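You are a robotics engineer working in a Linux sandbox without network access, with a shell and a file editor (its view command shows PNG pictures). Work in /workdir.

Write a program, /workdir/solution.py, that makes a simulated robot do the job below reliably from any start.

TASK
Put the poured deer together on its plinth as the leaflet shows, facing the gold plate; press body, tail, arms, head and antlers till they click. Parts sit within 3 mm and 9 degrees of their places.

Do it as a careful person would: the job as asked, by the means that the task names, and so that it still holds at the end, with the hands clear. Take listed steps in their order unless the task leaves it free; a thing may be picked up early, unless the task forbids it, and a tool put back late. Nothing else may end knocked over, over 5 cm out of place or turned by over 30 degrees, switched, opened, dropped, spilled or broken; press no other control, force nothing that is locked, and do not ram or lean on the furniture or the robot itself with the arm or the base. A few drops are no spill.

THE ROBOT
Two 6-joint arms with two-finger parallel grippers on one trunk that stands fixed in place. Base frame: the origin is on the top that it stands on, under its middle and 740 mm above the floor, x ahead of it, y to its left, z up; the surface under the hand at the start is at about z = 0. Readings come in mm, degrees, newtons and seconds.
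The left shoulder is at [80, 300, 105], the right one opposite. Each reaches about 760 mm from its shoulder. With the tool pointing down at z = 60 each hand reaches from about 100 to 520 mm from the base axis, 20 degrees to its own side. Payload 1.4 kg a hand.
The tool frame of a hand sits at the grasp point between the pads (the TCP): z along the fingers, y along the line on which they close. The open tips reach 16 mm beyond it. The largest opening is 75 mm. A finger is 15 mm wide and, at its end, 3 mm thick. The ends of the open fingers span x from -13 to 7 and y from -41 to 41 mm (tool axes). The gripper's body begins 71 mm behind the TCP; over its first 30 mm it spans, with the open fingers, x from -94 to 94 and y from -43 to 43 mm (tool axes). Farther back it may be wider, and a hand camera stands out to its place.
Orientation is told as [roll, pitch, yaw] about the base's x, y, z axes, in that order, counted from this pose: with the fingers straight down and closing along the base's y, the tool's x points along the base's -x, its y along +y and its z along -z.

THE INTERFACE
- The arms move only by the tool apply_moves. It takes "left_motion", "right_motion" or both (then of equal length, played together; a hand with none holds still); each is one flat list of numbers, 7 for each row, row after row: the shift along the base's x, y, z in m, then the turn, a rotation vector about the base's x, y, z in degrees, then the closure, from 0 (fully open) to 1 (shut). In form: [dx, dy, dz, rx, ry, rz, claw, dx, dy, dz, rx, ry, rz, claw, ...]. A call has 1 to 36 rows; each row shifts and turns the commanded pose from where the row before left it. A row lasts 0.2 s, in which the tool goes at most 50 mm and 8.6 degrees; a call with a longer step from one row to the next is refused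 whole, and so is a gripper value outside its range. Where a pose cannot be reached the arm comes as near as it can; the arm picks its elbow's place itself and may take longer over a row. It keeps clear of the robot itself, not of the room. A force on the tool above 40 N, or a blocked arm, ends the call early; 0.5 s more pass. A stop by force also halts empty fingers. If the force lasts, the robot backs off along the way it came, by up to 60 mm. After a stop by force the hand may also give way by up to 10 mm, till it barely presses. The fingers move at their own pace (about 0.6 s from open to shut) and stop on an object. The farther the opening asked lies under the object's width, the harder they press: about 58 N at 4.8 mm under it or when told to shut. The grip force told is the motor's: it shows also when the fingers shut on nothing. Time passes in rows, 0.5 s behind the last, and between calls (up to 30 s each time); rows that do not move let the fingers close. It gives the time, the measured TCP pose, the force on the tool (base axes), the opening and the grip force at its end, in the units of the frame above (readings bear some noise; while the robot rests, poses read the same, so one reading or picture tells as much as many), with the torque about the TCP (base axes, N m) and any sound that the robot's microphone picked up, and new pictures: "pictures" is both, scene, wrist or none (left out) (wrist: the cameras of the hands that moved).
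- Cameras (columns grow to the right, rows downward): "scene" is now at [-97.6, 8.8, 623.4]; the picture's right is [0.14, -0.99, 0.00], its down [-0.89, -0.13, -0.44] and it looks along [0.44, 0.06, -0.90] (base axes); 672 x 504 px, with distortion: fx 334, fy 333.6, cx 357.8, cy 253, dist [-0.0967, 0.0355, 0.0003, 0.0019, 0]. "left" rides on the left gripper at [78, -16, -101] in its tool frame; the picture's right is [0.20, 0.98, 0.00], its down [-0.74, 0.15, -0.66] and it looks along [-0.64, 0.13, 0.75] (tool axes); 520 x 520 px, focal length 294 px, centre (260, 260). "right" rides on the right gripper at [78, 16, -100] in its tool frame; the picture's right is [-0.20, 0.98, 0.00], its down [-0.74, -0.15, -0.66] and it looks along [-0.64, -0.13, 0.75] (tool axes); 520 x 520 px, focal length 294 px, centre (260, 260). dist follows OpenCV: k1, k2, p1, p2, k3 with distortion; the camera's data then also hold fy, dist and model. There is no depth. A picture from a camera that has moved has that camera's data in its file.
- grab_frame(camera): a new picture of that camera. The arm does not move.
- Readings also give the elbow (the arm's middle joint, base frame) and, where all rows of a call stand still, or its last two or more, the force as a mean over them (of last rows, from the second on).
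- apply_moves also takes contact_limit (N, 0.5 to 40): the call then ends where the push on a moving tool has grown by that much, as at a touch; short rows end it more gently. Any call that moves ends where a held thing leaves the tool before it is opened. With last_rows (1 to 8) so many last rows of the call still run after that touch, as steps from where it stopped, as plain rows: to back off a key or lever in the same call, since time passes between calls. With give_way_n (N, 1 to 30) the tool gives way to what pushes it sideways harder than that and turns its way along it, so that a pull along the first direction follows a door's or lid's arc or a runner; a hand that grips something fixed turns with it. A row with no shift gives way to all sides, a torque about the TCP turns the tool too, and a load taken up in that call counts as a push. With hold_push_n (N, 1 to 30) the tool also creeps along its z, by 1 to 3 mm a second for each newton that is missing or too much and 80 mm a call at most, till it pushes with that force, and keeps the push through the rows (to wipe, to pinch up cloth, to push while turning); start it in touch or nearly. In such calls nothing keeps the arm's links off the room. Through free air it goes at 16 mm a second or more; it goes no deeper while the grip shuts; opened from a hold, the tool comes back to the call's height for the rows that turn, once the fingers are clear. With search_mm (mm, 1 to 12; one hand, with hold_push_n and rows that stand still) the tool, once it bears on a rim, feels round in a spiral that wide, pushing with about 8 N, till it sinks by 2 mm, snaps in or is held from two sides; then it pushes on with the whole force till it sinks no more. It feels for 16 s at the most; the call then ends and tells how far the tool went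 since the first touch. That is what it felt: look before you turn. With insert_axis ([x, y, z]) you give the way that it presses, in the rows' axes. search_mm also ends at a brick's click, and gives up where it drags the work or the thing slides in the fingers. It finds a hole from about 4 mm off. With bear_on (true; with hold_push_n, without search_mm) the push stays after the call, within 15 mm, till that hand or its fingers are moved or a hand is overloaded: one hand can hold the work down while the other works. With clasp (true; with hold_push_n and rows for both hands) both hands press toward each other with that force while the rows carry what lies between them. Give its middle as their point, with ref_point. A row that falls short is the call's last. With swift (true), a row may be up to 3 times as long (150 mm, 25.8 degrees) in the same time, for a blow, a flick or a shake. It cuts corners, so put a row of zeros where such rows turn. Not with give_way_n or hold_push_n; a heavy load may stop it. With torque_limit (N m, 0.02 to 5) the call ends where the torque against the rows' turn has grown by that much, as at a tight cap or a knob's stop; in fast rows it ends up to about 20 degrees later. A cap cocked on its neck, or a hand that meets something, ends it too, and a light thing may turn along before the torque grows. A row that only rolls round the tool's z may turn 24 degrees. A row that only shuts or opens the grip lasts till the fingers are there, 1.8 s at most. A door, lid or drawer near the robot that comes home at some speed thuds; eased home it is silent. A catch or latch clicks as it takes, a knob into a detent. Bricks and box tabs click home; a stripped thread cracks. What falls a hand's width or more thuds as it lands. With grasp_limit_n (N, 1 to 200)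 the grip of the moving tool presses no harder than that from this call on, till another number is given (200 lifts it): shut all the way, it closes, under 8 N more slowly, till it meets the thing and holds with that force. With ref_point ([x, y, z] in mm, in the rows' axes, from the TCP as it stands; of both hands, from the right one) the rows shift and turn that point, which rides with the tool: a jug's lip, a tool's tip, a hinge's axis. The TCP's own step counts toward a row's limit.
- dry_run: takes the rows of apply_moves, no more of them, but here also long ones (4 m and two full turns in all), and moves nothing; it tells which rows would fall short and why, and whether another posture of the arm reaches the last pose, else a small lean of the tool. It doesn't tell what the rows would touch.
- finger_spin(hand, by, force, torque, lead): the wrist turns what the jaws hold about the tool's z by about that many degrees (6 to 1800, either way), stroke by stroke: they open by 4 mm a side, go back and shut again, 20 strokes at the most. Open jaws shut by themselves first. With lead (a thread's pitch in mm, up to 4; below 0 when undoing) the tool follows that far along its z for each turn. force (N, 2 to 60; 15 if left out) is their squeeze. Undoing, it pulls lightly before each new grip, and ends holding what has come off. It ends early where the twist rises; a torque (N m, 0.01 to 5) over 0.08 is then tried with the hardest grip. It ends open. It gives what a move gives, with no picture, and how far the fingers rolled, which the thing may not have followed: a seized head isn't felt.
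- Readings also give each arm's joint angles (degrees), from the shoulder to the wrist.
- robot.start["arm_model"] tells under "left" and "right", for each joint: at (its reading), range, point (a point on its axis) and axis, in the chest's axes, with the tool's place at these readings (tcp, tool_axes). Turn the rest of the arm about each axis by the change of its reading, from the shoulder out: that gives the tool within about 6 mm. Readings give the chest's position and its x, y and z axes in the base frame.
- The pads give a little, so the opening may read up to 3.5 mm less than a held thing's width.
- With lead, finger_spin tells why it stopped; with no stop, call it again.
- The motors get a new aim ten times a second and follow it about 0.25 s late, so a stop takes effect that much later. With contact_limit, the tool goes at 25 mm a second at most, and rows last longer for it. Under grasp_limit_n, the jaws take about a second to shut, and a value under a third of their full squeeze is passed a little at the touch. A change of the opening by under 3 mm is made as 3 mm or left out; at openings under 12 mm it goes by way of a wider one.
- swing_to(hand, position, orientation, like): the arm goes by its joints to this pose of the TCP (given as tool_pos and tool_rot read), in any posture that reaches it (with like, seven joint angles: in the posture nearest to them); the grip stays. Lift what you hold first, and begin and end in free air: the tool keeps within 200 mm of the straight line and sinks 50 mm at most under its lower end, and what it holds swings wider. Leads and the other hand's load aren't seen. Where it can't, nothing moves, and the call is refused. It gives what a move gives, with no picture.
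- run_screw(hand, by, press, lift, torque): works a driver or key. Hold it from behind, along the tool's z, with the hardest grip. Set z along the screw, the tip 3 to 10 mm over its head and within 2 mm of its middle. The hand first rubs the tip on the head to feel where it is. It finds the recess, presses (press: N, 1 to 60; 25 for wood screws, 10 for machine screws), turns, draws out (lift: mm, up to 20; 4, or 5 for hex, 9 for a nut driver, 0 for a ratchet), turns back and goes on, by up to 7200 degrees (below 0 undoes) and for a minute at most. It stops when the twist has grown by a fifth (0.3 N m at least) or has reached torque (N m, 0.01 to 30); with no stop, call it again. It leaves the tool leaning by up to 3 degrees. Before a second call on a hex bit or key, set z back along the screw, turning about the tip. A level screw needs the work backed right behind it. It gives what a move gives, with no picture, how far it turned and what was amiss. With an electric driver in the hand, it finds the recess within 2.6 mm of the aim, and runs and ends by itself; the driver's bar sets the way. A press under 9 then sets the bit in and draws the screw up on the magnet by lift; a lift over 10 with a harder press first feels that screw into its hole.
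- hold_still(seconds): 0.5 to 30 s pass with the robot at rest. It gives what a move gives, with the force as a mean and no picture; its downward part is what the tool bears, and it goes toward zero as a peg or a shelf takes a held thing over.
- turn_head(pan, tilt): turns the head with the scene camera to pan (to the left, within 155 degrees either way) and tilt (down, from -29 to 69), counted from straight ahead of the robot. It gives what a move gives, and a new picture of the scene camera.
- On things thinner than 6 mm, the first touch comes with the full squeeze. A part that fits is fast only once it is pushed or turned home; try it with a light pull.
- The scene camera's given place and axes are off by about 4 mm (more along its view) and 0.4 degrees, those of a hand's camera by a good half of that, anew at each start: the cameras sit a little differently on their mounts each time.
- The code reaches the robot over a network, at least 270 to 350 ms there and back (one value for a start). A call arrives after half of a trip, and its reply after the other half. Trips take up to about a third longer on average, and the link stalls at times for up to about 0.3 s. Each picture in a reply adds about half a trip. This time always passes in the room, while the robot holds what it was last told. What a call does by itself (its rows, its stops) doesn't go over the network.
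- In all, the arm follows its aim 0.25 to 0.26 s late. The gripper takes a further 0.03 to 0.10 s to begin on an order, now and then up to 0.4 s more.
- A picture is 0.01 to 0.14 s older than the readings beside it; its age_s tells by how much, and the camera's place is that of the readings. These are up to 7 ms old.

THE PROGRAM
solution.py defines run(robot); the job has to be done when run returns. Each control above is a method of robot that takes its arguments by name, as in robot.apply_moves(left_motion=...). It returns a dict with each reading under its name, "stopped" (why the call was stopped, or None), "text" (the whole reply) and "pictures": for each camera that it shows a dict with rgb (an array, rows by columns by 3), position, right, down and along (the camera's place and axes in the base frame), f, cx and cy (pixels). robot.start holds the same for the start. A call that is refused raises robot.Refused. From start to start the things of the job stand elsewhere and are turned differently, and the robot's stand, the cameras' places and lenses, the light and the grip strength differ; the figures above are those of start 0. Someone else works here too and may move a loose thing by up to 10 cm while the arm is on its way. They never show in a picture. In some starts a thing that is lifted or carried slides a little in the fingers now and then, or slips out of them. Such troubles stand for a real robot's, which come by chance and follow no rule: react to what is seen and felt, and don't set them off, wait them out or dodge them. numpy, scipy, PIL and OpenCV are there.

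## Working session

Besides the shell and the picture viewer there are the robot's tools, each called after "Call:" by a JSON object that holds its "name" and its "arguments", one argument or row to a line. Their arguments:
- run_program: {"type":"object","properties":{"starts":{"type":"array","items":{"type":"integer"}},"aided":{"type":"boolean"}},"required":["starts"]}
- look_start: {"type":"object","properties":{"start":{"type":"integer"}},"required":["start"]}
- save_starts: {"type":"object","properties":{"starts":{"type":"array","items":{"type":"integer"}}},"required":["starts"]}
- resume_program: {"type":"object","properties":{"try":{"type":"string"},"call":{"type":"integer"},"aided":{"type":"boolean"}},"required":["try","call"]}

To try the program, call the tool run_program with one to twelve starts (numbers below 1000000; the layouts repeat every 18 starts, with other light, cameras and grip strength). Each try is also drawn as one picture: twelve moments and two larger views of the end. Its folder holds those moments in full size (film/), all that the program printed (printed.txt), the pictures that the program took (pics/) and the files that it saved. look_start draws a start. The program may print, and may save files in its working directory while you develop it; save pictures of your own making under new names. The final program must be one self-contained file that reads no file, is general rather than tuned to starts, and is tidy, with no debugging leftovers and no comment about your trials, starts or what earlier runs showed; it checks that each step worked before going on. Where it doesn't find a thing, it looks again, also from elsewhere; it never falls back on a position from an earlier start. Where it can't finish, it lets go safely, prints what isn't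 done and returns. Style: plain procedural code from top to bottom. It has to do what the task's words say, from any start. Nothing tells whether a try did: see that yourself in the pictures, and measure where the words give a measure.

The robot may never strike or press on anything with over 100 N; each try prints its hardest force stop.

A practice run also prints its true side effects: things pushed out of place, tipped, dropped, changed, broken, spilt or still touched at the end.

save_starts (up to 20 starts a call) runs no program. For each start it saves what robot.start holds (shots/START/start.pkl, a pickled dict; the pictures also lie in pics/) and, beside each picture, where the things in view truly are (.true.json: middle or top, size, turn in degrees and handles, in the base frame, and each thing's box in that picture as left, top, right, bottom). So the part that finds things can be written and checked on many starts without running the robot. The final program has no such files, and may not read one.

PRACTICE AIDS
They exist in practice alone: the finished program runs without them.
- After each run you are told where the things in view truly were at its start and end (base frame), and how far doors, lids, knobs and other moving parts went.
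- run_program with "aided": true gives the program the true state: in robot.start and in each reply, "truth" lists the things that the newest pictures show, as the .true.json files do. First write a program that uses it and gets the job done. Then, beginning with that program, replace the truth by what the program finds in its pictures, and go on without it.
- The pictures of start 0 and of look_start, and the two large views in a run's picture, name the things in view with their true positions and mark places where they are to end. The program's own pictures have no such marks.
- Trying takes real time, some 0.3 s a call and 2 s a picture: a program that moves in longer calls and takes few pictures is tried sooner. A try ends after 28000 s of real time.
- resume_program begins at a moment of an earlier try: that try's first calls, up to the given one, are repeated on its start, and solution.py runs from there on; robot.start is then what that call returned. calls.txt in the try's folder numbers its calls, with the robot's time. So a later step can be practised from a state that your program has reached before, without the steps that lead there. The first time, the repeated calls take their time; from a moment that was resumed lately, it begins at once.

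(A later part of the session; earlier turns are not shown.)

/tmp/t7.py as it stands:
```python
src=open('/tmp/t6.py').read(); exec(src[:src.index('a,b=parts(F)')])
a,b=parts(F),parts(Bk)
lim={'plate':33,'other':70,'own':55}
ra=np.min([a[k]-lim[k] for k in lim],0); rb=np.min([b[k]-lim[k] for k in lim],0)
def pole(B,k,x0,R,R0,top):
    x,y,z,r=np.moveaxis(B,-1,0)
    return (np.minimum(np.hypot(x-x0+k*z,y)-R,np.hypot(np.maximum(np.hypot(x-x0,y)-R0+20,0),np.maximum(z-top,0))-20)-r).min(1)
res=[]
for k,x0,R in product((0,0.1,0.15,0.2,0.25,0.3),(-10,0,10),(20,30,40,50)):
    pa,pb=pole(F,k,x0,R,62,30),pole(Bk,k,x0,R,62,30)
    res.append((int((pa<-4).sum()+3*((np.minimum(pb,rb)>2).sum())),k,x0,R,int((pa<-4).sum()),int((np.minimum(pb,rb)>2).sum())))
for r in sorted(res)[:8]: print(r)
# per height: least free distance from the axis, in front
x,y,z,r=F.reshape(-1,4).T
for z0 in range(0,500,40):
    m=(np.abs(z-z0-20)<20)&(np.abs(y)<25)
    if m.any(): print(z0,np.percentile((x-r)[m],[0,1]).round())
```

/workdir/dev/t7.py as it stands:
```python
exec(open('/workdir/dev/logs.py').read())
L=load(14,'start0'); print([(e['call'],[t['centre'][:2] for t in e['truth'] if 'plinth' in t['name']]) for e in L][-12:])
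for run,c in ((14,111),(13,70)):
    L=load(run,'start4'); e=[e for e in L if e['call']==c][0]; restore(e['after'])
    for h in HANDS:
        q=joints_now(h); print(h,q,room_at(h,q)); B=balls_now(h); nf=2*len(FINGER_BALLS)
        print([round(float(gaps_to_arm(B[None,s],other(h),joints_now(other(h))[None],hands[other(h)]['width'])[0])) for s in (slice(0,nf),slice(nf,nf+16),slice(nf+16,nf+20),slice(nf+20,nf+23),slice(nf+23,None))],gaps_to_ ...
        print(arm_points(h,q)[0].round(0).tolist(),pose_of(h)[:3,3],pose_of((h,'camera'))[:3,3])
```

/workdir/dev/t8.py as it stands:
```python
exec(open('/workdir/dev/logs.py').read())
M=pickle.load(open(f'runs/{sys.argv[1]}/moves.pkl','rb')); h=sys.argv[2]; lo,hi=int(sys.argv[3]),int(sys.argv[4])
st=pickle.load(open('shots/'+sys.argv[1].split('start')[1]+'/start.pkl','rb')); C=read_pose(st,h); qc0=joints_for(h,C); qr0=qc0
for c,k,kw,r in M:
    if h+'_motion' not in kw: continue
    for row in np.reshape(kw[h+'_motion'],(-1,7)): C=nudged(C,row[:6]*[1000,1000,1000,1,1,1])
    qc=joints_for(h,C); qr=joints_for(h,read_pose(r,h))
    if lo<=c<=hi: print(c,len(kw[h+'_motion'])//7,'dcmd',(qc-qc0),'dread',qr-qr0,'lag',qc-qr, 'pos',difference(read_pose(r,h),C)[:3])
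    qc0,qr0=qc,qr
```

```bash
cd /workdir && cat src/80_handling.py src/90_job.py
```

```text
# ---------------------------------------------------------------- handling parts

GRIP_N, FULL_GRIP, TOUCH_N, WIGGLE_N, MOST_N = 40, 200, 5, 6, 35
PUSHES = (12, 17, 22, 27, 31, 35, 39, 43)
TWISTS = (0, 3, 6, 2, -2, -6, -2, 3, 0)
SEATED_DOUBT = (0.25, 0.25, 0.25, 0.7, 0.7, 1.5)
LET_GO_DOUBT = (1, 1, 1.5, 3, 3, 3)
FEELERS = ((0, 0), (0, 0), (1.2, 0), (-1.2, 0), (0, 1.2), (0, -1.2))


def reach_for(robot, hand, name, grasp, width, cameras):
    """Bring the open fingers round a part, steering by pictures."""
    open_in_the_clear(robot, hand, width + 2 * FINGER_GAP)
    add_doubt(bottom_of(name), HELD_DOUBT / 2 if things[name]["on"] in HANDS else MOVED_DOUBT)
    for back in (BACK_OFF + 45, BACK_OFF):
        q = joints_at(hand, backed(pose_of(name) @ grasp, back))
        if back == BACK_OFF or room_at(hand, q) > 3 and free_gaps(hand, q[None], hands[hand]["width"])[0] > 8:
            travel(robot, hand, q)
            expect(look(robot, *cameras), name)
    settle(robot, hand, backed(pose_of(name) @ grasp, BACK_OFF), 1.2)
    glide(robot, hand, pose_of(name) @ grasp, 7)
    expect(look(robot, *cameras), name)
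    settle(robot, hand, pose_of(name) @ grasp, 0.7)
    if np.linalg.norm(difference(pose_of(name) @ grasp, pose_of(hand))[:3]) > 3:
        raise Trouble(f"the {hand} hand does not get round the {name}")


def grip(robot, hand, name, grasp, width):
    """Shut the fingers on a part."""
    pose = inverse(pose_of(hand)) @ pose_of(name)
    hands[hand]["closure"] = 1.0
    drive(robot, hand, [REST], grasp_limit_n=GRIP_N)
    if not max(width - 5.5, 2) < hands[hand]["width"] < width + 3:
        set_opening(robot, hand, max(width, hands[hand]["width"]) + 2 * FINGER_GAP)
        raise Trouble(f"the fingers missed the {name}")
    place_thing(name, hand, frame((0, -(pose @ grasp)[1, 3], 0)) @ pose, HELD_DOUBT)
    things[name].update(width=width, fallen=False)


def let_go(robot, hand, width):
    set_opening(robot, hand, width + 2 * FINGER_GAP)
    back_away(robot, hand)


def pick(robot, name, plan):
    hand, lift = plan["hand"], lift_for(name)
    park(robot, other(hand))
    reach_for(robot, hand, name, plan["grasp"], plan["width"], [hand])
    grip(robot, hand, name, plan["grasp"], plan["width"])
    glide(robot, hand, raised(pose_of(hand), lift + 2), 5)
    expect(look(robot, hand), name)


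def hand_over(robot, name, plan):
    giver, taker = plan["hand"], plan["to"]
    park(robot, taker)
    travel(robot, giver, joints_at(giver, plan["pose"] @ plan["grasp"]))
    reach_for(robot, taker, name, plan["hold"], plan["span"], HANDS)
    grip(robot, taker, name, plan["hold"], plan["span"])
    let_go(robot, giver, plan["width"])
    expect(look(robot, *HANDS), name)


def hidden_shares(hand, name, rays):
    """For each of the rays, the share of a held part that other things or its hand hide from that side."""
    points = apply(pose_of(name), skin(name)[::len(skin(name)) // 40])
    sight = points[None, :, None] - rays[:, None, None] * np.arange(3, 90, 3)[:, None]
    sight = np.concatenate([sight, np.zeros(sight.shape[:3] + (1,))], -1).reshape(-1, sight.shape[2], 4)
    gaps = np.minimum(gaps_to_things(sight, poses_without(name), 2), gaps_to_arm(sight, hand, joints_now(hand)[None], hands[hand]["width"]))
    return (gaps < 0).reshape(len(rays), -1).mean(1)


def post_watcher(robot, hand, name, on, poses):
    """Bring the other hand's camera to watch a part from the side while the hand goes through the poses. Gives the cameras."""
    point, own = pose_of(name)[:3, 3] - 4 * UP, pose_of((hand, "camera"))[:3, 3]
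    sides = np.array([about(2, azimuth) @ about(1, dip)[:, 0] for azimuth in range(0, 360, 12) for dip in (14, 26, 40, 55)])
    hidden = hidden_shares(hand, name, sides)

    def dislike(rays):
        shunned = 2 * (rays @ unit(point - own)) ** 2 + 1.5 * (rays @ poses[0][:3, 1]) ** 2
        return from_above(22)(rays) + shunned + 5 * hidden[np.argmax(rays @ sides.T, 1)]

    q = viewing_joints(other(hand), point, 150, dislike, [name, on], [joints_at(hand, T) for T in poses])
    if q is None or route(other(hand), q) is None:
        return [hand]
    travel(robot, other(hand), q)
    return list(HANDS)


def lower(robot, hand, goal):
    """Lower the hand through the poses goal(height) until it meets resistance. Gives the height that is left."""
    level = (pose_of(hand) - goal(0))[2, 3]
    while True:
        target = level - 12 if level > 17 else -6
        reply = drive(robot, hand, steps_along(hand, straight_line(hand, goal(target), 1.5)), contact_limit=TOUCH_N)
        before, level = level, (pose_of(hand) - goal(0))[2, 3]
        if reply["stopped"]:
            return level
        if target < 0 or level > before - 6:
            drive(robot, hand, [np.r_[0, 0, max(level - target - 2, 0), 0, 0, 0]])
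            return level


def pressing_pose(hand, T, point, force, give=1):
    """The pose to ask for so that the tool, read at T, presses straight down at its point; with give 0, the pose then read.

    The joints are springs: to press with a force, each is told to go on by as much as that force bends it.
    """
    q = joints_for(hand, T)
    torques = push_torques(hand, q, point)
    return tool_at(hand, q + force * (give * torques / JOINT_SPRINGS + np.r_[0, arm_error(hand)[SAG] * torques[1:5], 0]))


def lean_on(robot, hand, point, before, after, rows, **options):
    """Go from one pose and downward force to another. Gives the reply, and how far the point then lies from the pose's."""
    way = difference(after[0], before[0])
    poses = [pressing_pose(hand, nudged(before[0], share * way), point, before[1] + share * (after[1] - before[1]))
             for share in np.linspace(0, 1, rows + 1)]
    reply = drive(robot, hand, steps_through(poses), **options)
    return reply, apply(hands[hand]["read"], point) - apply(pressing_pose(hand, after[0], point, after[1], 0), point)


def wiggle(robot, hand, name):
    """Twist a part that sticks at the mouth of its hole to and fro under a light push, until it sinks."""
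    start, point = hands[hand]["read"], things[name]["pose"][:3, 3]
    axis, state = frame(apply(start, point)), (start, 0)
    for twist in TWISTS:
        before, state = state, (axis @ standing(0, 0, 0, twist) @ inverse(axis) @ start, WIGGLE_N)
        reply, drift = lean_on(robot, hand, point, before, state, 3)
        if reply["stopped"]:
            return
        if drift[2] < -2:
            break
    lean_on(robot, hand, point, state, (raised(state[0], min(drift[2], 0)), 0), 3)


def insert(robot, hand, name, goal, level, deep_enough, cameras):
    """Line a held part up over its place by pictures and lower it in; where it sticks, try again a little aside."""
    for feeler in FEELERS:
        aside = frame(pose_of(name)[:3, :2] @ feeler * (1, 1, 0))
        for _ in range(3):
            settle(robot, hand, aside @ goal(level + 3), 0.6)
            expect(look(robot, *cameras), name)
            if np.linalg.norm(difference(aside @ goal(level + 3), pose_of(hand))[:2]) < 1:
                break
        level = lower(robot, hand, lambda height: aside @ goal(height))
        if level > min(deep_enough, 5):
            wiggle(robot, hand, name)
            bottom = raised(pose_of(hand), (goal(0) - pose_of(hand))[2, 3])
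            level = lower(robot, hand, lambda height: raised(bottom, height))
        if level < deep_enough:
            return
        add_doubt(name, HELD_DOUBT / 2)
        add_doubt("plinth", MOVED_DOUBT / 2)
    raise Trouble(f"the {name} does not go in")


def press(robot, hand, name):
    """Press a held part straight down in its place, harder and harder, until it clicks."""
    park(robot, other(hand))
    start, point = hands[hand]["read"], things[name]["pose"][:3, 3]
    state, sunk = (start, 0), 0
    for force in np.unique(np.minimum(PUSHES, hardest_push(hand, joints_for(hand, start), point))):
        before, state = state, (raised(start, -sunk), force)
        reply, drift = lean_on(robot, hand, point, before, state, 5, grasp_limit_n=FULL_GRIP)
        if reply["stopped"]:
            return
        sunk = np.clip(sunk - drift[2], 0, CATCH[kind_of(name)] + 3)
        if has_clicked(name) or np.hypot(*drift[:2]) > 6 or np.linalg.norm(reply[hand + "_force"]) > MOST_N:
            break
    lean_on(robot, hand, point, state, (raised(start, -sunk), 2), 10)


def has_clicked(name):
    return belief["clicks"] > things[name].get("clicks before", np.inf)


def sits_in_place(name):
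    """Tells whether a part is so far in its place that it would stay there, at its catch if it has one."""
    aside, high, angle = misfit(name)
    return aside < 3 and high < CATCH.get(kind_of(name), 2) + 2.6 and angle < 15


def leave(robot, hand, name, on, cameras):
    """Let go of a part that has been set down, and see how it stands."""
    width = things[name]["width"]
    add_doubt(name, HELD_DOUBT)
    if on:
        add_doubt(bottom_of(on), MOVED_DOUBT / 2)
    look(robot, *cameras)
    place_thing(name, on, inverse(pose_of(on)) @ pose_of(name), LET_GO_DOUBT)
    let_go(robot, hand, width)
    add_doubt(bottom_of(name), MOVED_DOUBT / 2)
    expect(look(robot, *cameras), name)


def put(robot, name, plan):
    """Set a held part down on the table, in the rack or in its place."""
    hand, on, pose = plan["hand"], plan["to"], plan["pose"]
    mouth = MOUTH[kind_of(name)] if on else 0
    catch = CATCH.get(kind_of(name), 0) if on and on == PLACES[name][0] else 0
    seat = PLACES[name][1] if catch else pose

    def goal(height):
        return raised(pose_of(on) @ seat, height) @ inverse(things[name]["pose"])

    park(robot, other(hand))
    add_doubt(name, HELD_DOUBT / 2)
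    if on:
        add_doubt(bottom_of(on), MOVED_DOUBT)
    for height in (mouth + 45, mouth + 7):
        q = joints_at(hand, goal(height))
        if height == mouth + 7 or room_at(hand, q) > 3 and free_gaps(hand, q[None], hands[hand]["width"])[0] > 12:
            travel(robot, hand, q)
            expect(look(robot, hand), name, on)
    lowest = arm_balls(hand, joints_at(hand, goal(catch))[None], hands[hand]["width"])
    if gaps_to_things(lowest, poses_without(name))[0] < -1:
        raise Trouble(f"the {name} has slid too far in the fingers")
    cameras = [hand]
    if on:
        cameras = post_watcher(robot, hand, name, on, [*map(goal, np.linspace(mouth + 7, 0, 3)), backed(goal(0), BACK_OFF)])
    if catch:
        things[name]["clicks before"] = belief["clicks"]
    insert(robot, hand, name, goal, mouth, catch + 2.2 if on else 5, cameras)
    if catch and np.allclose(pose, seat) and not has_clicked(name):
        press(robot, hand, name)
        cameras = [hand]
        if not has_clicked(name) and not (name in look(robot, hand) and sits_in_place(name)):
            raise Trouble(f"the {name} does not go in")
    leave(robot, hand, name, on, cameras)
    if on is None and pose[2, 2] > 0.99:
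        place_thing(name, None, standing(*pose_of(name)[:2, 3], 0, heading(pose_of(name)[:3, 0])), table_doubt(name, pose, 2))


def press_home(robot, name, plan):
    """Take a new hold of a part that stands in its place, and press it."""
    hand, host = plan["hand"], things[name]["on"]
    park(robot, other(hand))
    reach_for(robot, hand, name, plan["grasp"], plan["width"], [hand])
    grip(robot, hand, name, plan["grasp"], plan["width"])
    press(robot, hand, name)
    leave(robot, hand, name, host, [hand])
    if not has_clicked(name):
        raise Trouble(f"the {name} does not click")


def lay_down(robot, hand):
    """Set what a hand holds down on a clear spot, whichever way up it hangs."""
    name = held_by(hand)
    corners, width = apply(things[name]["pose"], SHAPES[name]["corners"]), things[name]["width"]
    park(robot, other(hand))
    for tilt, spot in product((0, 25, 50), free_spots(name)):
        T = frame((*spot, 0), tool_axes(heading(spot - arm_base(hand)[:2]), tilt))
        T = raised(T, -min(apply(T, corners)[:, 2].min(), apply(T, (0, 0, 16))[2]))
        q = joints_at(hand, np.array([raised(T, LIFT), raised(T, -6), backed(T, BACK_OFF)]))
        if room_at(hand, q).min() > 4 and free_gaps(hand, q[:1], width + 2 * FINGER_GAP)[0] > 8:
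            travel(robot, hand, q[0])
            lower(robot, hand, lambda height: raised(T, height))
            mark_fallen(name)
            let_go(robot, hand, width)
            return
    raise Trouble(f"there is no room to put the {name} down")
# ---------------------------------------------------------------- the job

MOST_STEPS, MOST_TROUBLES = 30, 10


def is_home(name):
    if things[name]["on"] != PLACES[name][0]:
        return False
    aside, high, angle = misfit(name)
    return has_clicked(name) if kind_of(name) in CATCH else aside < 2 and high < 2 and angle < 5


def awaits_press(name):
    return things[name]["on"] == PLACES[name][0] and kind_of(name) in CATCH and sits_in_place(name)


def free_hands(robot):
    """Take both hands out of whatever they are close to."""
    for hand in HANDS:
        drive(robot, hand, [REST] * 3)
    for hand in HANDS:
        name = held_by(hand)
        if name in PLACES and (has_clicked(name) or sits_in_place(name)):
            host, place = PLACES[name]
            place_thing(name, host, place if has_clicked(name) else inverse(pose_of(host)) @ pose_of(name), LET_GO_DOUBT)
            let_go(robot, hand, things[name]["width"])
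        elif free_gaps(hand, joints_now(hand)[None], hands[hand]["width"])[0] < 4 and not name:
            back_away(robot, hand)
    for hand in filter(held_by, HANDS):
        q = joints_at(hand, np.array([raised(pose_of(hand), height) for height in range(0, 64, 4)]))
        clear = (free_gaps(hand, q, hands[hand]["width"]) > 6) | (room_at(hand, q) < 2)
        if not clear[0]:
            glide(robot, hand, raised(pose_of(hand), 4 * np.argmax(np.r_[clear, True])), 4)


def recover(robot, name):
    """After a step has gone wrong: free the hands, and make sure of where the part and its place are."""
    free_hands(robot)
    if has_clicked(name):
        return
    park(robot, *HANDS)
    check_table(robot)
    for thing in dict.fromkeys(("plinth", bottom_of(name))):
        if thing in ("plinth", "rack") and things[thing]["on"] is None and not confirm(robot, thing):
            seek_with_load(robot, thing)
    if things[name]["on"] in HANDS:
        add_doubt(name, HELD_DOUBT)
        expect(look(robot, things[name]["on"]), name)
        return
    fell_from = things[name].pop("fell_from", None)
    if fell_from is not None and name in PLACES and misfit(name, fell_from)[0] < 5:
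        place_thing(name, PLACES[name][0], raised(PLACES[name][1], CATCH.get(kind_of(name), 0)), LET_GO_DOUBT)
    if things[name]["on"] is None and things[name].get("fallen") or not confirm(robot, name):
        things[name]["fallen"] = things[name].get("fallen") or things[name]["on"] is not None
        seek(robot, name)


def carry_on(robot, name, plan):
    """Do the first stretch of a plan."""
    holder = things[name]["on"]
    if plan is None and holder in HANDS:
        lay_down(robot, holder)
        seek(robot, name)
    elif plan is None:
        raise Trouble(f"there is no way to take hold of the {name}")
    elif "to" not in plan:
        press_home(robot, name, plan)
    elif holder not in HANDS:
        pick(robot, name, plan)
    elif plan["to"] in HANDS:
        hand_over(robot, name, plan)
    else:
        put(robot, name, plan)


def bring(robot, name):
    """Bring a part home, step by step, planning anew from what is seen after each."""
    shunned, troubles, unsure = [], 0, False
    for step in range(MOST_STEPS):
        plan = None
        try:
            if unsure:
                recover(robot, name)
            elif step == 0:
                check_table(robot)
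            unsure = False
            if is_home(name):
                place_thing(name, PLACES[name][0], PLACES[name][1] if kind_of(name) != "collar" else things[name]["pose"], SEATED_DOUBT)
                return
            plan = plan_press(name, shunned) if awaits_press(name) else plan_carry(name, shunned)
            carry_on(robot, name, plan)
        except Trouble as trouble:
            print(f"{name}: {trouble}")
            shunned, troubles, unsure = shunned + [plan] * (plan is not None), troubles + 1, True
            if troubles == MOST_TROUBLES:
                break
    raise Trouble(f"the {name} could not be brought home")


def shift_plinth(robot):
    """Move the plinth a little where the arms could hardly build on it as it stands."""
    plan = plan_plinth()
    if plan is None:
        return
    try:
        pick(robot, "plinth", plan)
        put(robot, "plinth", plan)
    except Trouble as trouble:
        print(f"plinth: {trouble}")
        recover(robot, "plinth")
        if things["plinth"]["on"] in HANDS:
            put(robot, "plinth", plan)


def withdraw(robot):
    """Put down what the hands still hold and take them out of the way."""
    try:
        free_hands(robot)
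        for hand in filter(held_by, HANDS):
            lay_down(robot, hand)
        park(robot, *HANDS)
    except Trouble as trouble:
        print(f"The hands could not be cleared: {trouble}.")


def run(robot):
    left = list(PLACES)
    try:
        survey(robot)
        shift_plinth(robot)
        while left:
            bring(robot, left[0])
            left.pop(0)
    except Trouble as trouble:
        print(f"Stopping: {trouble}.")
    withdraw(robot)
    print(f"Not done: {', '.join(left)}." if left else "The deer is put together.")
```

```bash
cd /workdir && cat dev/debug.py dev/full.py dev/mk.sh dev/mkr.py dev/r1.py dev/show.py dev/stats.py dev/why.py dev/base.py dev/logs.py dev/ed.py; ls runs
```

```text
# ---- development hooks
import pickle as _pickle, time as _time, copy as _copy, traceback as _tb
np.set_printoptions(precision=1, suppress=True, linewidth=200)
DBG={'calls':0,'truth':[], 'log':[], 'reply':None,'t0':_time.time()}
_out=open('out.txt','w')
def say(*a): print(f"[{DBG['calls']}]",*a,file=_out,flush=True)
import builtins as _b
def print(*a,**k):
    if 'file' not in k: say('!!',*a)
    _b.print(*a,**k)
class _Spy:
    def __init__(s,robot): s._r=robot; s.start=robot.start; s.Refused=robot.Refused
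    def __getattr__(s,k):
        f=getattr(s._r,k)
        def g(**kw):
            r=f(**kw); DBG['calls']+=1
            if k=='apply_moves': DBG['reply']=r
            DBG.setdefault('moves',[]).append((DBG['calls'],k,kw,{a:b for a,b in r.items() if a not in ('pictures',)}))
            if r.get('truth'): DBG['truth']=r['truth']
            for c,p in (r.get('pictures') or {}).items(): DBG.setdefault('pics',{})[c]=(DBG['calls'],p)
            extra=[l for l in r['text'].split('\n') if not l.startswith(('truth','The true','picture','left_','right_','time_s','chest','head pan','left joints','right joints','stops so far')) and l.strip()]
            txt=' | '.join(extra).replace('the force on the tool changed by as much as was asked; the commanded pose now lies on the row\'s line, as far along as the tool got','touch')
            if k!='grab_frame' and txt : say('  ~',txt[:200])
            return r
        return g
def snapshot(): return _copy.deepcopy((things,hands,belief))
def restore(s):
    for a,b in zip((things,hands,belief),_copy.deepcopy(s)): a.clear(); a.update(b)
def short(n): return n if n in HANDS else ''.join(w[:2] for w in n.split()) if ' ' in n else n[:4]
def _slim(s):
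    s[2]['cov']=s[2]['cov'].astype(np.float64); return s
def hook(name,before=None,after=None):
    f=globals()[name]
    def g(*a,**k):
        x=before(*a,**k) if before else None
        r=f(*a,**k)
        if after: after(r,x,*a,**k)
        return r
    globals()[name]=g
def _after_study(met,before,views,*a,**k):
    DBG['log'].append({'call':DBG['calls'],'pics':{h:DBG['pics'][h] for h in views},'before':before,'after':snapshot(),'truth':DBG['truth'],'met':met})
    say('look',''.join(h[0] for h in views),' '.join(f'{short(n)}:{100*s.mean():.0f}' for n,s in met.items()))
hook('study',lambda *a,**k:snapshot(),_after_study)
def _plan(p,t,name,shunned):
    if p is None: say('plan',name,None); return
    tilt=lambda P:int(angle_between((P@p['grasp'])[:3,2],-UP))
    say('plan',name,p['hand'],'to',p.get('to','PRESS'),round(p['cost'],1),'pad',apply(p['grasp'],(-1,0,9)).round(0),'tilt',tilt(pose_of(name)),
        tilt(pose_of(p['to'])@p['pose']) if p.get('to','left') not in HANDS else '',f'{_time.process_time()-t:.0f}s')
for _n in ('plan_carry','plan_press'): hook(_n,lambda *a:_time.process_time(),_plan)
def _F(hand): return DBG['reply'].get(hand+'_force')
hook('lower',lambda robot,hand,goal:say('above',difference(pose_of(hand),goal(0))),lambda r,x,robot,hand,goal:say('down',difference(pose_of(hand),goal(0)),'F',_F(hand)))
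hook('grip',lambda robot,hand,name,grasp,width:difference(pose_of(hand),pose_of(name)@grasp),lambda r,x,robot,hand,name,grasp,width:say('grip',name,x,round(width,1),hands[hand]['width']))
def _after_lean(r,x,robot,hand,point,before,after,rows,**k):
    say('  lean',round(float(after[1])),'F',r[0].get(hand+'_force'),'w',hands[hand]['width'],'drift',r[1],'moved',difference(pose_of(hand),DBG['p0']))
hook('lean_on',None,_after_lean)
for _n in ('press','wiggle'): hook(_n,lambda robot,hand,name:DBG.update(p0=pose_of(hand)))
def _after_take(met,x,views,names):
    if len(names)==1 and len(views)==2:
        DBG['log'].append({'call':DBG['calls'],'pics':{h:DBG['pics'][h] for h in views},'before':x,'after':snapshot(),'truth':DBG['truth'],'met':met})
        say('link',{k:round(v.mean(),2) for k,v in met.items()})
hook('take_in',lambda *a:snapshot(),_after_take)
hook('leave',None,lambda r,x,robot,hand,name,on,c:say('left',name,'on',on,difference(things[name]['pose'],PLACES[name][1]) if name in PLACES and on==PLACES[name][0] else ''))
hook('seek',lambda robot,name:say('seek',name))
hook('refit_held',lambda view,hand,name:things[name]['pose'].copy(),lambda r,x,view,hand,name:say('refit',name,difference(things[name]['pose'],x)))
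def _scene(v,x,robot): DBG.setdefault('scenes',[]).append((DBG['calls'],snapshot(),{k:(cv2.imencode('.png',a)[1] if k=='rgb' else a) for k,a in DBG['pics']['scene'][1].items()}))
hook('scene_view',None,_scene)
def dump():
    for e in DBG['log']:
        e['pics']={h:(c,{k:(cv2.imencode('.png',v)[1] if k=='rgb' else v) for k,v in p.items()}) for h,(c,p) in e['pics'].items()}
    _pickle.dump(DBG['log'],open('log.pkl','wb'))
    _pickle.dump(DBG['moves'],open('moves.pkl','wb'))
    _pickle.dump(DBG.get('scenes'),open('scenes.pkl','wb'))
    say('real time',int(_time.time()-DBG['t0']),'cpu',int(_time.process_time()))
_run=run
def run(robot):
    try: _run(_Spy(robot))
    except Exception: say(_tb.format_exc()); raise
    finally: dump()
#!/bin/bash
cd /workdir; cat src/*.py dev/debug.py dev/$1.py > solution.py; python -m py_compile solution.py && wc -l solution.py
# usage: mkr.py script run:start:call ...   builds solution.py with embedded beliefs; the one whose hand pose matches robot.start is used
import sys,pickle,base64,zlib,glob
snaps=[]
for a in sys.argv[2:]:
    r,s,c=a.split(':'); L=pickle.load(open(f'/workdir/runs/{int(r):03d}_start{s}/log.pkl','rb'))
    e=[e for e in L if e['call']<=int(c)][-1]; snaps.append((int(c),e['after']))
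src=''.join(open(f).read() for f in sorted(glob.glob('/workdir/src/*.py')))+open('/workdir/dev/debug.py').read()
src+=f'''
import zlib as _z, base64 as _64
_SNAPS=_pickle.loads(_z.decompress(_64.b64decode({base64.b64encode(zlib.compress(pickle.dumps(snaps)))!r})))
def run(robot):
    c,s=min(_SNAPS,key=lambda s:sum(np.linalg.norm(s[1][1][h]['read'][:3,3]-robot.start[h+'_tool_pos']) for h in HANDS))
    restore(s); DBG['calls']=c; robot=_Spy(robot)
    for h in HANDS: hands[h]['read'],hands[h]['width']=read_pose(robot.start,h),robot.start[h+'_grip_width']
    try: script(robot)
    except Exception: say(_tb.format_exc())
    finally: dump()
'''+open(f'/workdir/dev/{sys.argv[1]}.py').read()
open('/workdir/solution.py','w').write(src); compile(src,'s','exec'); print('built')
def script(robot):
    hand=[h for h in HANDS if held_by(h)][0]; name=held_by(hand); on,seat=PLACES[name]
    def goal(height): return raised(pose_of(on) @ seat, height) @ inverse(things[name]["pose"])
    def rep(tag): say(tag,difference(pose_of(name),pose_of(on)@seat),'F',DBG['reply'][hand+'_force'],DBG['reply'][hand+'_torque'])
    lower(robot,hand,goal); look(robot,*HANDS); rep('contact')
    q, point = joints_for(hand, hands[hand]["read"]), things[name]["pose"][:3, 3]
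    torques = push_torques(hand, q, point); flex = np.r_[0, arm_error(hand)[SAG] * torques[1:5], 0]; lag=torques / JOINT_SPRINGS + flex
    T0=hands[hand]['read']; P=apply(T0,point)
    def cmd(force,tw): return tool_at(hand,joints_for(hand,frame(P)@frame(R=turn(tw))@frame(-P)@T0)+force*lag)
    state=[0,np.zeros(3)]
    def go(force,tw,n):
        tw=np.array(tw,float)
        drive(robot,hand,steps_through([cmd(state[0]+(force-state[0])*t,state[1]+(tw-state[1])*t) for t in np.linspace(0,1,n+1)])); state[:]=[force,tw]
        rep(f'{force} {tw}')
    go(6,(0,0,0),4); look(robot,*HANDS); rep('seen')
    for a in (2,4,6,2,-2,-4,-6,-2,0): go(6,(0,0,a),3)
    look(robot,*HANDS); rep('seen')
    for tw in ((3,0,0),(0,3,0),(-3,0,0),(0,-3,0),(0,0,0)): go(6,tw,4)
    look(robot,*HANDS); rep('seen')
    for f in (10,14,18,22): go(f,(0,0,0),4)
    go(2,(0,0,0),8); look(robot,*HANDS); rep('seen')
# usage: show.py run start thing half call[:hand]...
exec(open('/workdir/dev/logs.py').read())
L=load(sys.argv[1],'start'+sys.argv[2]); name=sys.argv[3].replace('_',' '); half=float(sys.argv[4]); ims=[]
for a in sys.argv[5:]:
    raw=a.endswith('r'); before=a.endswith('b'); c=int(a.rstrip('rb')); e=[e for e in L if e['call']==c][-1]
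    for h in e['pics']:
        restore(e['after']); centre=None if name=='-' else middle_of(name,pose_of(name))
        ims.append(overlay(e,h,'before' if before else 'after',centre,half,400 if len(sys.argv)>7 else 520,not raw))
tiles(ims,min(len(ims),3 if len(ims)!=4 else 2))
exec(open('/workdir/dev/base.py').read())
for s in map(int,sys.argv[1:]):
    st=pickle.load(open(f'shots/{s}/start.pkl','rb')); start_belief(st)
    for n,(on,T) in truth_all(start_truth(s)).items(): place_thing(n,on,T,np.ones(6))
    line=[]; t0=time.time()
    for n in ('body','first leg','second leg'):
        if n not in things: place_thing(n,None,standing(650,500),np.ones(6))
    c0=assembly_cost(pose_of('plinth')); p=plan_plinth(); head=f'{c0:.0f}'
    if p: head+=f"->{assembly_cost(p['pose']):.0f} {difference(p['pose'],pose_of('plinth'))[[0,1,5]].round()} {int(time.time()-t0)}s"; place_thing('plinth',None,p['pose'],np.ones(6))
    for name in PLACES:
        if name not in things: place_thing(name,*PLACES[name],np.ones(6)); continue
        txt=''
        for k in range(5):
            p=plan_carry(name,[])
            if p is None: txt+=' FAIL'; break
            ti=lambda P:int(angle_between((P@p['grasp'])[:3,2],-UP))
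            if k==0: txt+=f"({p['cost']:.0f})"
            txt+=f" {p['hand'][0].upper()}"+(f"{ti(pose_of(name))}" if things[name]['on'] not in HANDS else '')
            if p['to'] in HANDS:
                place_thing(name,p['to'],inverse(p['hold']),np.ones(6)); things[name]['width']=p['span']; txt+='>'; continue
            done=p['to']==PLACES[name][0]
            txt+=f">{'' if done else (p['to'] or 'table')[0]}{ti(pose_of(p['to'])@p['pose'])}"+('^' if done and p['pose'][2,3]>PLACES[name][1][2,3]+1 else '')
            place_thing(name,p['to'],p['pose'],np.ones(6))
            if done:
                if txt[-1]=='^' and kind_of(name) in CATCH:
                    p=plan_press(name,[]); txt+=' NOPRESS' if p is None else f" p{p['hand'][0].upper()}{ti(pose_of(name))}({p['cost']:.0f})"
                break
        place_thing(name,*PLACES[name],np.ones(6)); line.append(''.join(w[:2] for w in name.split())+txt)
    print(s,head,'|'.join(line[2:]),int(time.time()-t0),flush=True)
exec(open('/workdir/dev/base.py').read())
def setup(s,name):
    st=pickle.load(open(f'shots/{s}/start.pkl','rb')); start_belief(st)
    for n,(on,T) in truth_all(start_truth(s)).items(): place_thing(n,on,T,np.ones(6))
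    for n in PLACES:
        if n==name: break
        place_thing(n,*PLACES[n],np.ones(6))
def describe(G,cost,k=3):
    out=[]
    for g in cheapest(cost,400):
        key=(tuple(np.round(G[g][:3,2],1)),tuple(np.round(G[g][:3,0],1)))
        if key not in [o[0] for o in out]: out.append((key,f"{cost[g]:.1f} z{G[g][:3,2].round(1)} x{G[g][:3,0].round(1)} p{apply(G[g],(-1,0,9)).round(0)}"))
    return ' ; '.join(o[1] for o in out[:k])
if __name__=='__main__':
  for a in sys.argv[1:]:
    s,name=a.split(':'); name=name.replace('_',' '); setup(int(s),name)
    G,W,D=grasps_of(name); P=pose_of(name); F=pose_of(PLACES[name][0])@PLACES[name][1]
    print('==',a,len(G),'at',P[:3,3].round(0),'up',P[2,:3].round(1),'x',round(heading(P[:3,0])),'final',F[:3,3].round(0),round(heading(F[:3,0])))
    for h in HANDS:
        c=stance_costs(h,name,[P],G,W,LIFT)[0]+D; f=final_costs(h,name,G,W)[1].min(0)+D
        T=F@G; reach=(room_at(h,joints_at(h,T))>3)&(room_at(h,joints_at(h,raised(T,MOUTH[kind_of(name)]+6)))>3)&(T[:,2,2]<0.1)
        print('  ',h,'start',np.isfinite(c).sum(),describe(G,c,2)); print('       final',np.isfinite(f).sum(),'of',reach.sum(),describe(G,f))
import pickle,sys,json,time,glob,os
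for f in sorted(glob.glob('/workdir/src/*.py')): exec(compile(open(f).read(),f,'exec'))
exec(open('/workdir/dev/util.py').read())
np.set_printoptions(precision=2, suppress=True, linewidth=180)
exec(open('/workdir/dev/base.py').read())
import copy
def load(run,start=''):
    d=glob.glob(f'/workdir/runs/{int(run):03d}_*{start}')[0]
    L=pickle.load(open(d+'/log.pkl','rb'))
    return L
def restore(s):
    for a,b in zip((things,hands,belief),copy.deepcopy(s)): a.clear(); a.update(b)
def pic(e,h):
    p=dict(e['pics'][h][1]); p['rgb']=cv2.imdecode(p['rgb'],1); return p
def overlay(e,h,which='after',centre=None,half=60,size=520,draw=True):
    restore(e[which]); p=pic(e,h); v=make_view(p)
    im=p['rgb'][:,:,::-1].copy(); x0=y0=0; sc=size/520
    if centre is not None:
        c=apply(inverse(pose_of((h,'camera'))),centre); uv=project(v,c); r=int(min(260,half*v['focal'][0]/c[2]))
        x0,y0=np.clip(np.round(uv).astype(int),-100,620)-r; sc=size/(2*r)
        im=cv2.copyMakeBorder(im,400,400,400,400,0)[y0+400:y0+400+2*r,x0+400:x0+400+2*r]
    im=cv2.resize(im,(size,size),interpolation=cv2.INTER_CUBIC)
    if draw:
        for n,l in seen_outlines(h,v,[n for n in things if n!='leaflet']+list(HANDS)).items():
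            for q in l['pixel']: cv2.circle(im,tuple(np.round((q-[x0,y0]+0.5)*sc-0.5).astype(int).tolist()),1 if sc>1.5 else 0,(0,255,255) if n in e['met'] else (0,0,255),-1)
    im=im[::-1,::-1].copy(); cv2.putText(im,f"{e['call']} {h}",(5,15),0,0.5,(255,255,0),1)
    return im
def sub(p,a,b):
    p='/workdir/'+p; s=open(p).read(); assert a in s,(p,a); open(p,'w').write(s.replace(a,b))
def between(p,a,b,new):
    p='/workdir/'+p; s=open(p).read(); i=s.index(a); j=s.index(b,i) if b else len(s); open(p,'w').write(s[:i]+new+s[j:])
002_start1
003_start1
004_start12
005_start2
006_start2
007_start2
008_start2
009_start0
010_start0
011_start0
012_start0
012_start4
013_start0
013_start4
014_start0
014_start4
015_start0
015_start4
015_start5
015_start7
016_start0
016_start18
017_start0
017_start18
018_start18
019_start18
020_start18
021_start18
022_start0
022_start4
022_start5
022_start7
023_start7
024_start5
025_start7
026_start0
026_start1
026_start10
026_start4
026_start5
026_start7
027_start1
027_start2
027_start3
```

```bash
cd /workdir && cat dev/e12.py dev/util.py; ls /tmp/*.py /tmp/*.pkl 2>/dev/null; cat /tmp/t8.py; cat runs/027_start1/out.txt | head -20 | cut -c1-300
```

```text
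def run(robot):
    start_belief(robot.start); seed=int(abs(robot.start['left_tool_pos'][2]*10+robot.start['right_tool_pos'][2]*100)); rng=np.random.default_rng(seed); out=[]; t0=_time.time()
    park(robot,*HANDS); h='right'
    travel(robot,h,np.array([45.,10,75,40,90,0])); q0=joints_for(h,hands[h]['read'])
    while len(out)<700 and _time.time()-t0<400:
        kind=len(out)%4
        p=[rng.uniform((40,120,5),(200,420,120)),rng.uniform((30,-130,5),(170,130,200)),rng.uniform((40,-420,5),(230,-150,200)),rng.uniform((40,-420,5),(230,-150,200))][kind]
        T=frame(p,tool_axes(rng.uniform(-180,180),rng.uniform(0,65))@about(2,rng.uniform(-180,180)))
        q=joints_for(h,T); far=joints_for(h,raised(frame((70,0,0))@T,60))
        if np.minimum(q-JOINT_LOW,JOINT_HIGH-q).min()<2 or joint_room(far)<5: continue
        Q=np.r_[np.linspace(q0,far,8)[1:],np.linspace(far,q,30)[1:]]
        P=[hands[h]['read'],*tool_at(h,Q)]
        try: r=robot.dry_run(**motion(h,steps_through(P)))
        except robot.Refused as e: say('refused',str(e)[:100]); continue
        out.append((Q,r['text']))
        if len(out)<4: say(q,r['text'][:900])
    _pickle.dump(out,open('probe.pkl','wb')); say(len(out))
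np.set_printoptions(precision=2, suppress=True, linewidth=180)
def tiles(ims,cols,out='/workdir/view/a.png'):
    ims=list(ims)
    while len(ims)%cols: ims.append(ims[0]*0)
    cv2.imwrite(out,np.vstack([np.hstack(ims[i:i+cols]) for i in range(0,len(ims),cols)]))
def crop_overlay(view,rgb,things,centre_cam,half_mm,size=390,label='',gamma=1):
    uv=project(view,np.array(centre_cam)); half=int(min(250,half_mm*view['focal'][0]/centre_cam[2]))
    x,y=np.clip(np.round(uv).astype(int),-100,700); sc=size/(2*half)
    if gamma!=1: rgb=(255*(rgb/255.)**gamma).astype(np.uint8)
    im=cv2.copyMakeBorder(rgb[:,:,::-1],400,400,400,400,0)[y-half+400:y+half+400,x-half+400:x+half+400]
    im=cv2.resize(im,(size,size),interpolation=cv2.INTER_CUBIC)
    l=outlines(view,things,2) if things else None
    if l is not None:
        for p in l['pixel']: cv2.circle(im,tuple(np.round((p-[x-half,y-half]+0.5)*sc-0.5).astype(int).tolist()),1 if sc>1.5 else 0,(0,255,255),-1)
    if view['dist'] is None: im=im[::-1,::-1].copy()
    cv2.putText(im,label,(5,15),0,0.5,(255,255,0),1)
    return im
def truth_poses(T):
    """poses of upright things from a truth list"""
    out={}
    def cen(t,off=(0,0),z=0,dyaw=0): return standing(*t['centre'][:2],z,t['yaw']+dyaw)@frame((-off[0],-off[1],0))
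    rack=[t for t in T if 'rack' in t['name']]
    for t in T:
        n=t['name']
        if 'plinth' in n: out['plinth']=cen(t)
        elif 'leg' in n: out['leg2' if 'leg1' in out else 'leg1']=cen(t)
        elif 'collar' in n: out['collar']=cen(t,(0,-4.7))
        elif 'body' in n: out['body']=cen(t,(0,5))
        elif 'head' in n: out['head']=cen(t,(0,-4.3))
        elif 'rack' in n: out['rack']=cen(t)
    return out
def start_truth(s):
    th=[]
    for c in ['scene','left','right']:
        for x in json.load(open(f'/workdir/shots/{s}/pics/000_{c}.true.json'))['things']:
            if not any(x['centre']==y['centre'] for y in th): th.append(x)
    return th
ARM_REST={'orange arm':(np.array([[0.2,0.15,0.97,416.41],[0.96,0.16,-0.22,59.48],[-0.18,0.98,-0.11,11.46],[0,0,0,1]]),standing(408,73,0,78)),
 'green arm':(np.array([[0.05,0.05,-1,247.67],[0.99,-0.1,0.05,-172.5],[-0.1,-0.99,-0.05,10.42],[0,0,0,1]]),standing(260,-161,0,-92))}
def truth_all(T):
    P=truth_poses(T); out={k:(None,v) for k,v in P.items() if not k.startswith('leg')}
    for a,b in (('leg1','first leg'),('leg2','second leg')):
        if a in P: out[b]=(None,P[a])
    for t in T:
        if 'leaflet' in t['name']: out['leaflet']=(None,standing(*t['centre'][:2],0,t['yaw']))
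        if t['name']=='deer arm':
            n='orange arm' if t['tilt']==97 else 'green arm'; A,B=ARM_REST[n]; A=frame(A[:3,3],Rotation.from_matrix(A[:3,:3]).as_matrix())
            out[n]=(None,standing(*t['centre'][:2],0,t['yaw'])@inverse(B)@A)
    out['tail']=('rack',standing(0,0,44)); out['gold antler']=('rack',standing(-42,0,44,-90)); out['blue antler']=('rack',standing(84,0,44,-90))
    return out
/tmp/c.py
/tmp/e1.py
/tmp/e2.py
/tmp/e3.py
/tmp/l.py
/tmp/p.py
/tmp/probe.pkl
/tmp/probes.pkl
/tmp/t1.py
/tmp/t2.py
/tmp/t3.py
/tmp/t4.py
/tmp/t5.py
/tmp/t6.py
/tmp/t7.py
/tmp/t8.py
/tmp/w5.py
src=open('/tmp/t7.py').read(); exec(src[:src.index('res=[]')])
Lk=link_balls('left',PARKED[None])[0]; print(Lk.round())
def oth(B): return (np.linalg.norm(B[:,:,None,:3]-Lk[:6,:3],axis=-1)-B[:,:,None,3]-Lk[:6,3]).min((1,2))
oa,ob=oth(F),oth(Bk); print(np.percentile(oa,[0,1,3,10]).round())
res=[]
for k,x0,R,m,R0 in product((0.2,0.25,0.3),(0,),(35,42,50),(-10,0,8,16),(62,)):
    pa,pb=np.minimum(pole(F,k,x0,R,R0,30),oa-m),np.minimum(pole(Bk,k,x0,R,R0,30),ob-m)
    res.append((int((pa<-4).sum()+3*((np.minimum(pb,rb)>2).sum())),k,x0,R,m,int((pa<-4).sum()),int((np.minimum(pb,rb)>2).sum())))
for r in sorted(res)[:6]: print(r)
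_,k,x0,R,m,_,_=sorted(res)[0]
gb=np.minimum(np.minimum(pole(Bk,k,x0,R,62,30),ob-m),rb); np.set_printoptions(precision=0)
why={tuple(Q[r].round(3)):w[-9:] for h,Q,r,w,s,_ in D if w}
for i in np.flatnonzero(gb>4): print(why[tuple(blocked[i].round(3))],int(gb[i]),int(ob[i]),int(pole(Bk[i:i+1],k,x0,R,62,30)[0]),{k:int(b[k][i]) for k in ('plate','other') if b[k][i]<100},tool_at('right',blocked[i])[:3,3],blocked[i])
[0] [ 91.   46.8  59.1  47.3 101.2 -21.3] right hand would fall short: row 7, 8, 9, 10, 11, 12, 13, 14, 15, 16, 17, 18, 19, 20, 21, 22, 23, 24, 25, 26, 27, 28, 29, 30, 31, 32, 33, 34, 35, 36 (row 7: the arm would meet the other arm; short by 18.0 mm and 3.0 degrees; no clear posture reaches the last
[0] [103.7  -2.4 106.3  67.5  97.4 -56.9] right hand would fall short: row 27, 28, 29, 30, 31, 32, 33, 34, 35, 36 (row 27: the arm would meet the robot's body; short by 6.0 mm and 0.0 degrees; no clear posture reaches the last pose from here; it does with the tool turned by [-13.0, 27.0, 4.0] degree
[0] [ 58.5   8.5 124.5  62.6 109.1 -34.9] every row is in reach
[0] 700
```

```bash
cd /workdir && cat /tmp/t7.py; grep -n "!!" runs/026_*/out.txt | cut -c1-170
```

```text
src=open('/tmp/t6.py').read(); exec(src[:src.index('a,b=parts(F)')])
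a,b=parts(F),parts(Bk)
lim={'plate':33,'other':70,'own':55}
ra=np.min([a[k]-lim[k] for k in lim],0); rb=np.min([b[k]-lim[k] for k in lim],0)
def pole(B,k,x0,R,R0,top):
    x,y,z,r=np.moveaxis(B,-1,0)
    return (np.minimum(np.hypot(x-x0+k*z,y)-R,np.hypot(np.maximum(np.hypot(x-x0,y)-R0+20,0),np.maximum(z-top,0))-20)-r).min(1)
res=[]
for k,x0,R in product((0,0.1,0.15,0.2,0.25,0.3),(-10,0,10),(20,30,40,50)):
    pa,pb=pole(F,k,x0,R,62,30),pole(Bk,k,x0,R,62,30)
    res.append((int((pa<-4).sum()+3*((np.minimum(pb,rb)>2).sum())),k,x0,R,int((pa<-4).sum()),int((np.minimum(pb,rb)>2).sum())))
for r in sorted(res)[:8]: print(r)
# per height: least free distance from the axis, in front
x,y,z,r=F.reshape(-1,4).T
for z0 in range(0,500,40):
    m=(np.abs(z-z0-20)<20)&(np.abs(y)<25)
    if m.any(): print(z0,np.percentile((x-r)[m],[0,1]).round())
runs/026_start0/out.txt:304:[516] !! The deer is put together.
runs/026_start1/out.txt:334:[580] !! The deer is put together.
runs/026_start10/out.txt:45:[54] !! first leg: the left arm stopped on its way: stopped in row 12 (left hand): the held thing left the tool; the commanded pose is now the
runs/026_start10/out.txt:46:[55] !! first leg: the first leg has slipped out of the left hand
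runs/026_start10/out.txt:256:[440] !! head: the left arm stopped on its way: stopped in row 13 (left hand): the held thing left the tool; the commanded pose is now the me
runs/026_start10/out.txt:257:[441] !! head: the head has slipped out of the left hand
runs/026_start10/out.txt:267:[466] !! head: the fingers missed the head
runs/026_start10/out.txt:319:[545] !! gold antler: the right arm stopped on its way: out of reach
runs/026_start10/out.txt:372:[631] !! gold antler: the gold antler is nowhere to be seen
runs/026_start10/out.txt:418:[700] !! gold antler: the gold antler is nowhere to be seen
runs/026_start10/out.txt:464:[769] !! gold antler: the gold antler is nowhere to be seen
runs/026_start10/out.txt:518:[848] !! gold antler: the gold antler is nowhere to be seen
runs/026_start10/out.txt:572:[927] !! gold antler: the gold antler is nowhere to be seen
runs/026_start10/out.txt:626:[1006] !! gold antler: the gold antler is nowhere to be seen
runs/026_start10/out.txt:672:[1075] !! gold antler: the gold antler is nowhere to be seen
runs/026_start10/out.txt:717:[1146] !! gold antler: the gold antler is nowhere to be seen
runs/026_start10/out.txt:771:[1225] !! gold antler: the gold antler is nowhere to be seen
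runs/026_start10/out.txt:772:[1225] !! Stopping: the gold antler could not be brought home.
runs/026_start10/out.txt:773:[1228] !! Not done: gold antler, blue antler.
runs/026_start4/out.txt:197:[369] !! head: the right arm stopped on its way: out of reach
runs/026_start4/out.txt:204:[387] !! head: the right arm stopped on its way: out of reach
runs/026_start4/out.txt:210:[405] !! head: the right arm stopped on its way: out of reach
runs/026_start4/out.txt:217:[424] !! head: the right arm stopped on its way: out of reach
runs/026_start4/out.txt:224:[441] !! head: the right arm stopped on its way: out of reach
runs/026_start4/out.txt:231:[457] !! head: the right arm stopped on its way: out of reach
runs/026_start4/out.txt:339:[640] !! The deer is put together.
runs/026_start5/out.txt:118:[199] !! tail: the tail is not where it should be
runs/026_start5/out.txt:180:[309] !! collar: the left arm stopped on its way: out of reach
runs/026_start5/out.txt:297:[531] !! blue antler: no clear way for the right arm
runs/026_start5/out.txt:312:[565] !! The deer is put together.
runs/026_start7/out.txt:136:[227] !! orange arm: the orange arm does not go in
runs/026_start7/out.txt:162:[269] !! orange arm: the orange arm is not where it should be
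runs/026_start7/out.txt:235:[416] !! collar: the collar has slipped out of the right hand
runs/026_start7/out.txt:344:[602] !! The deer is put together.
```

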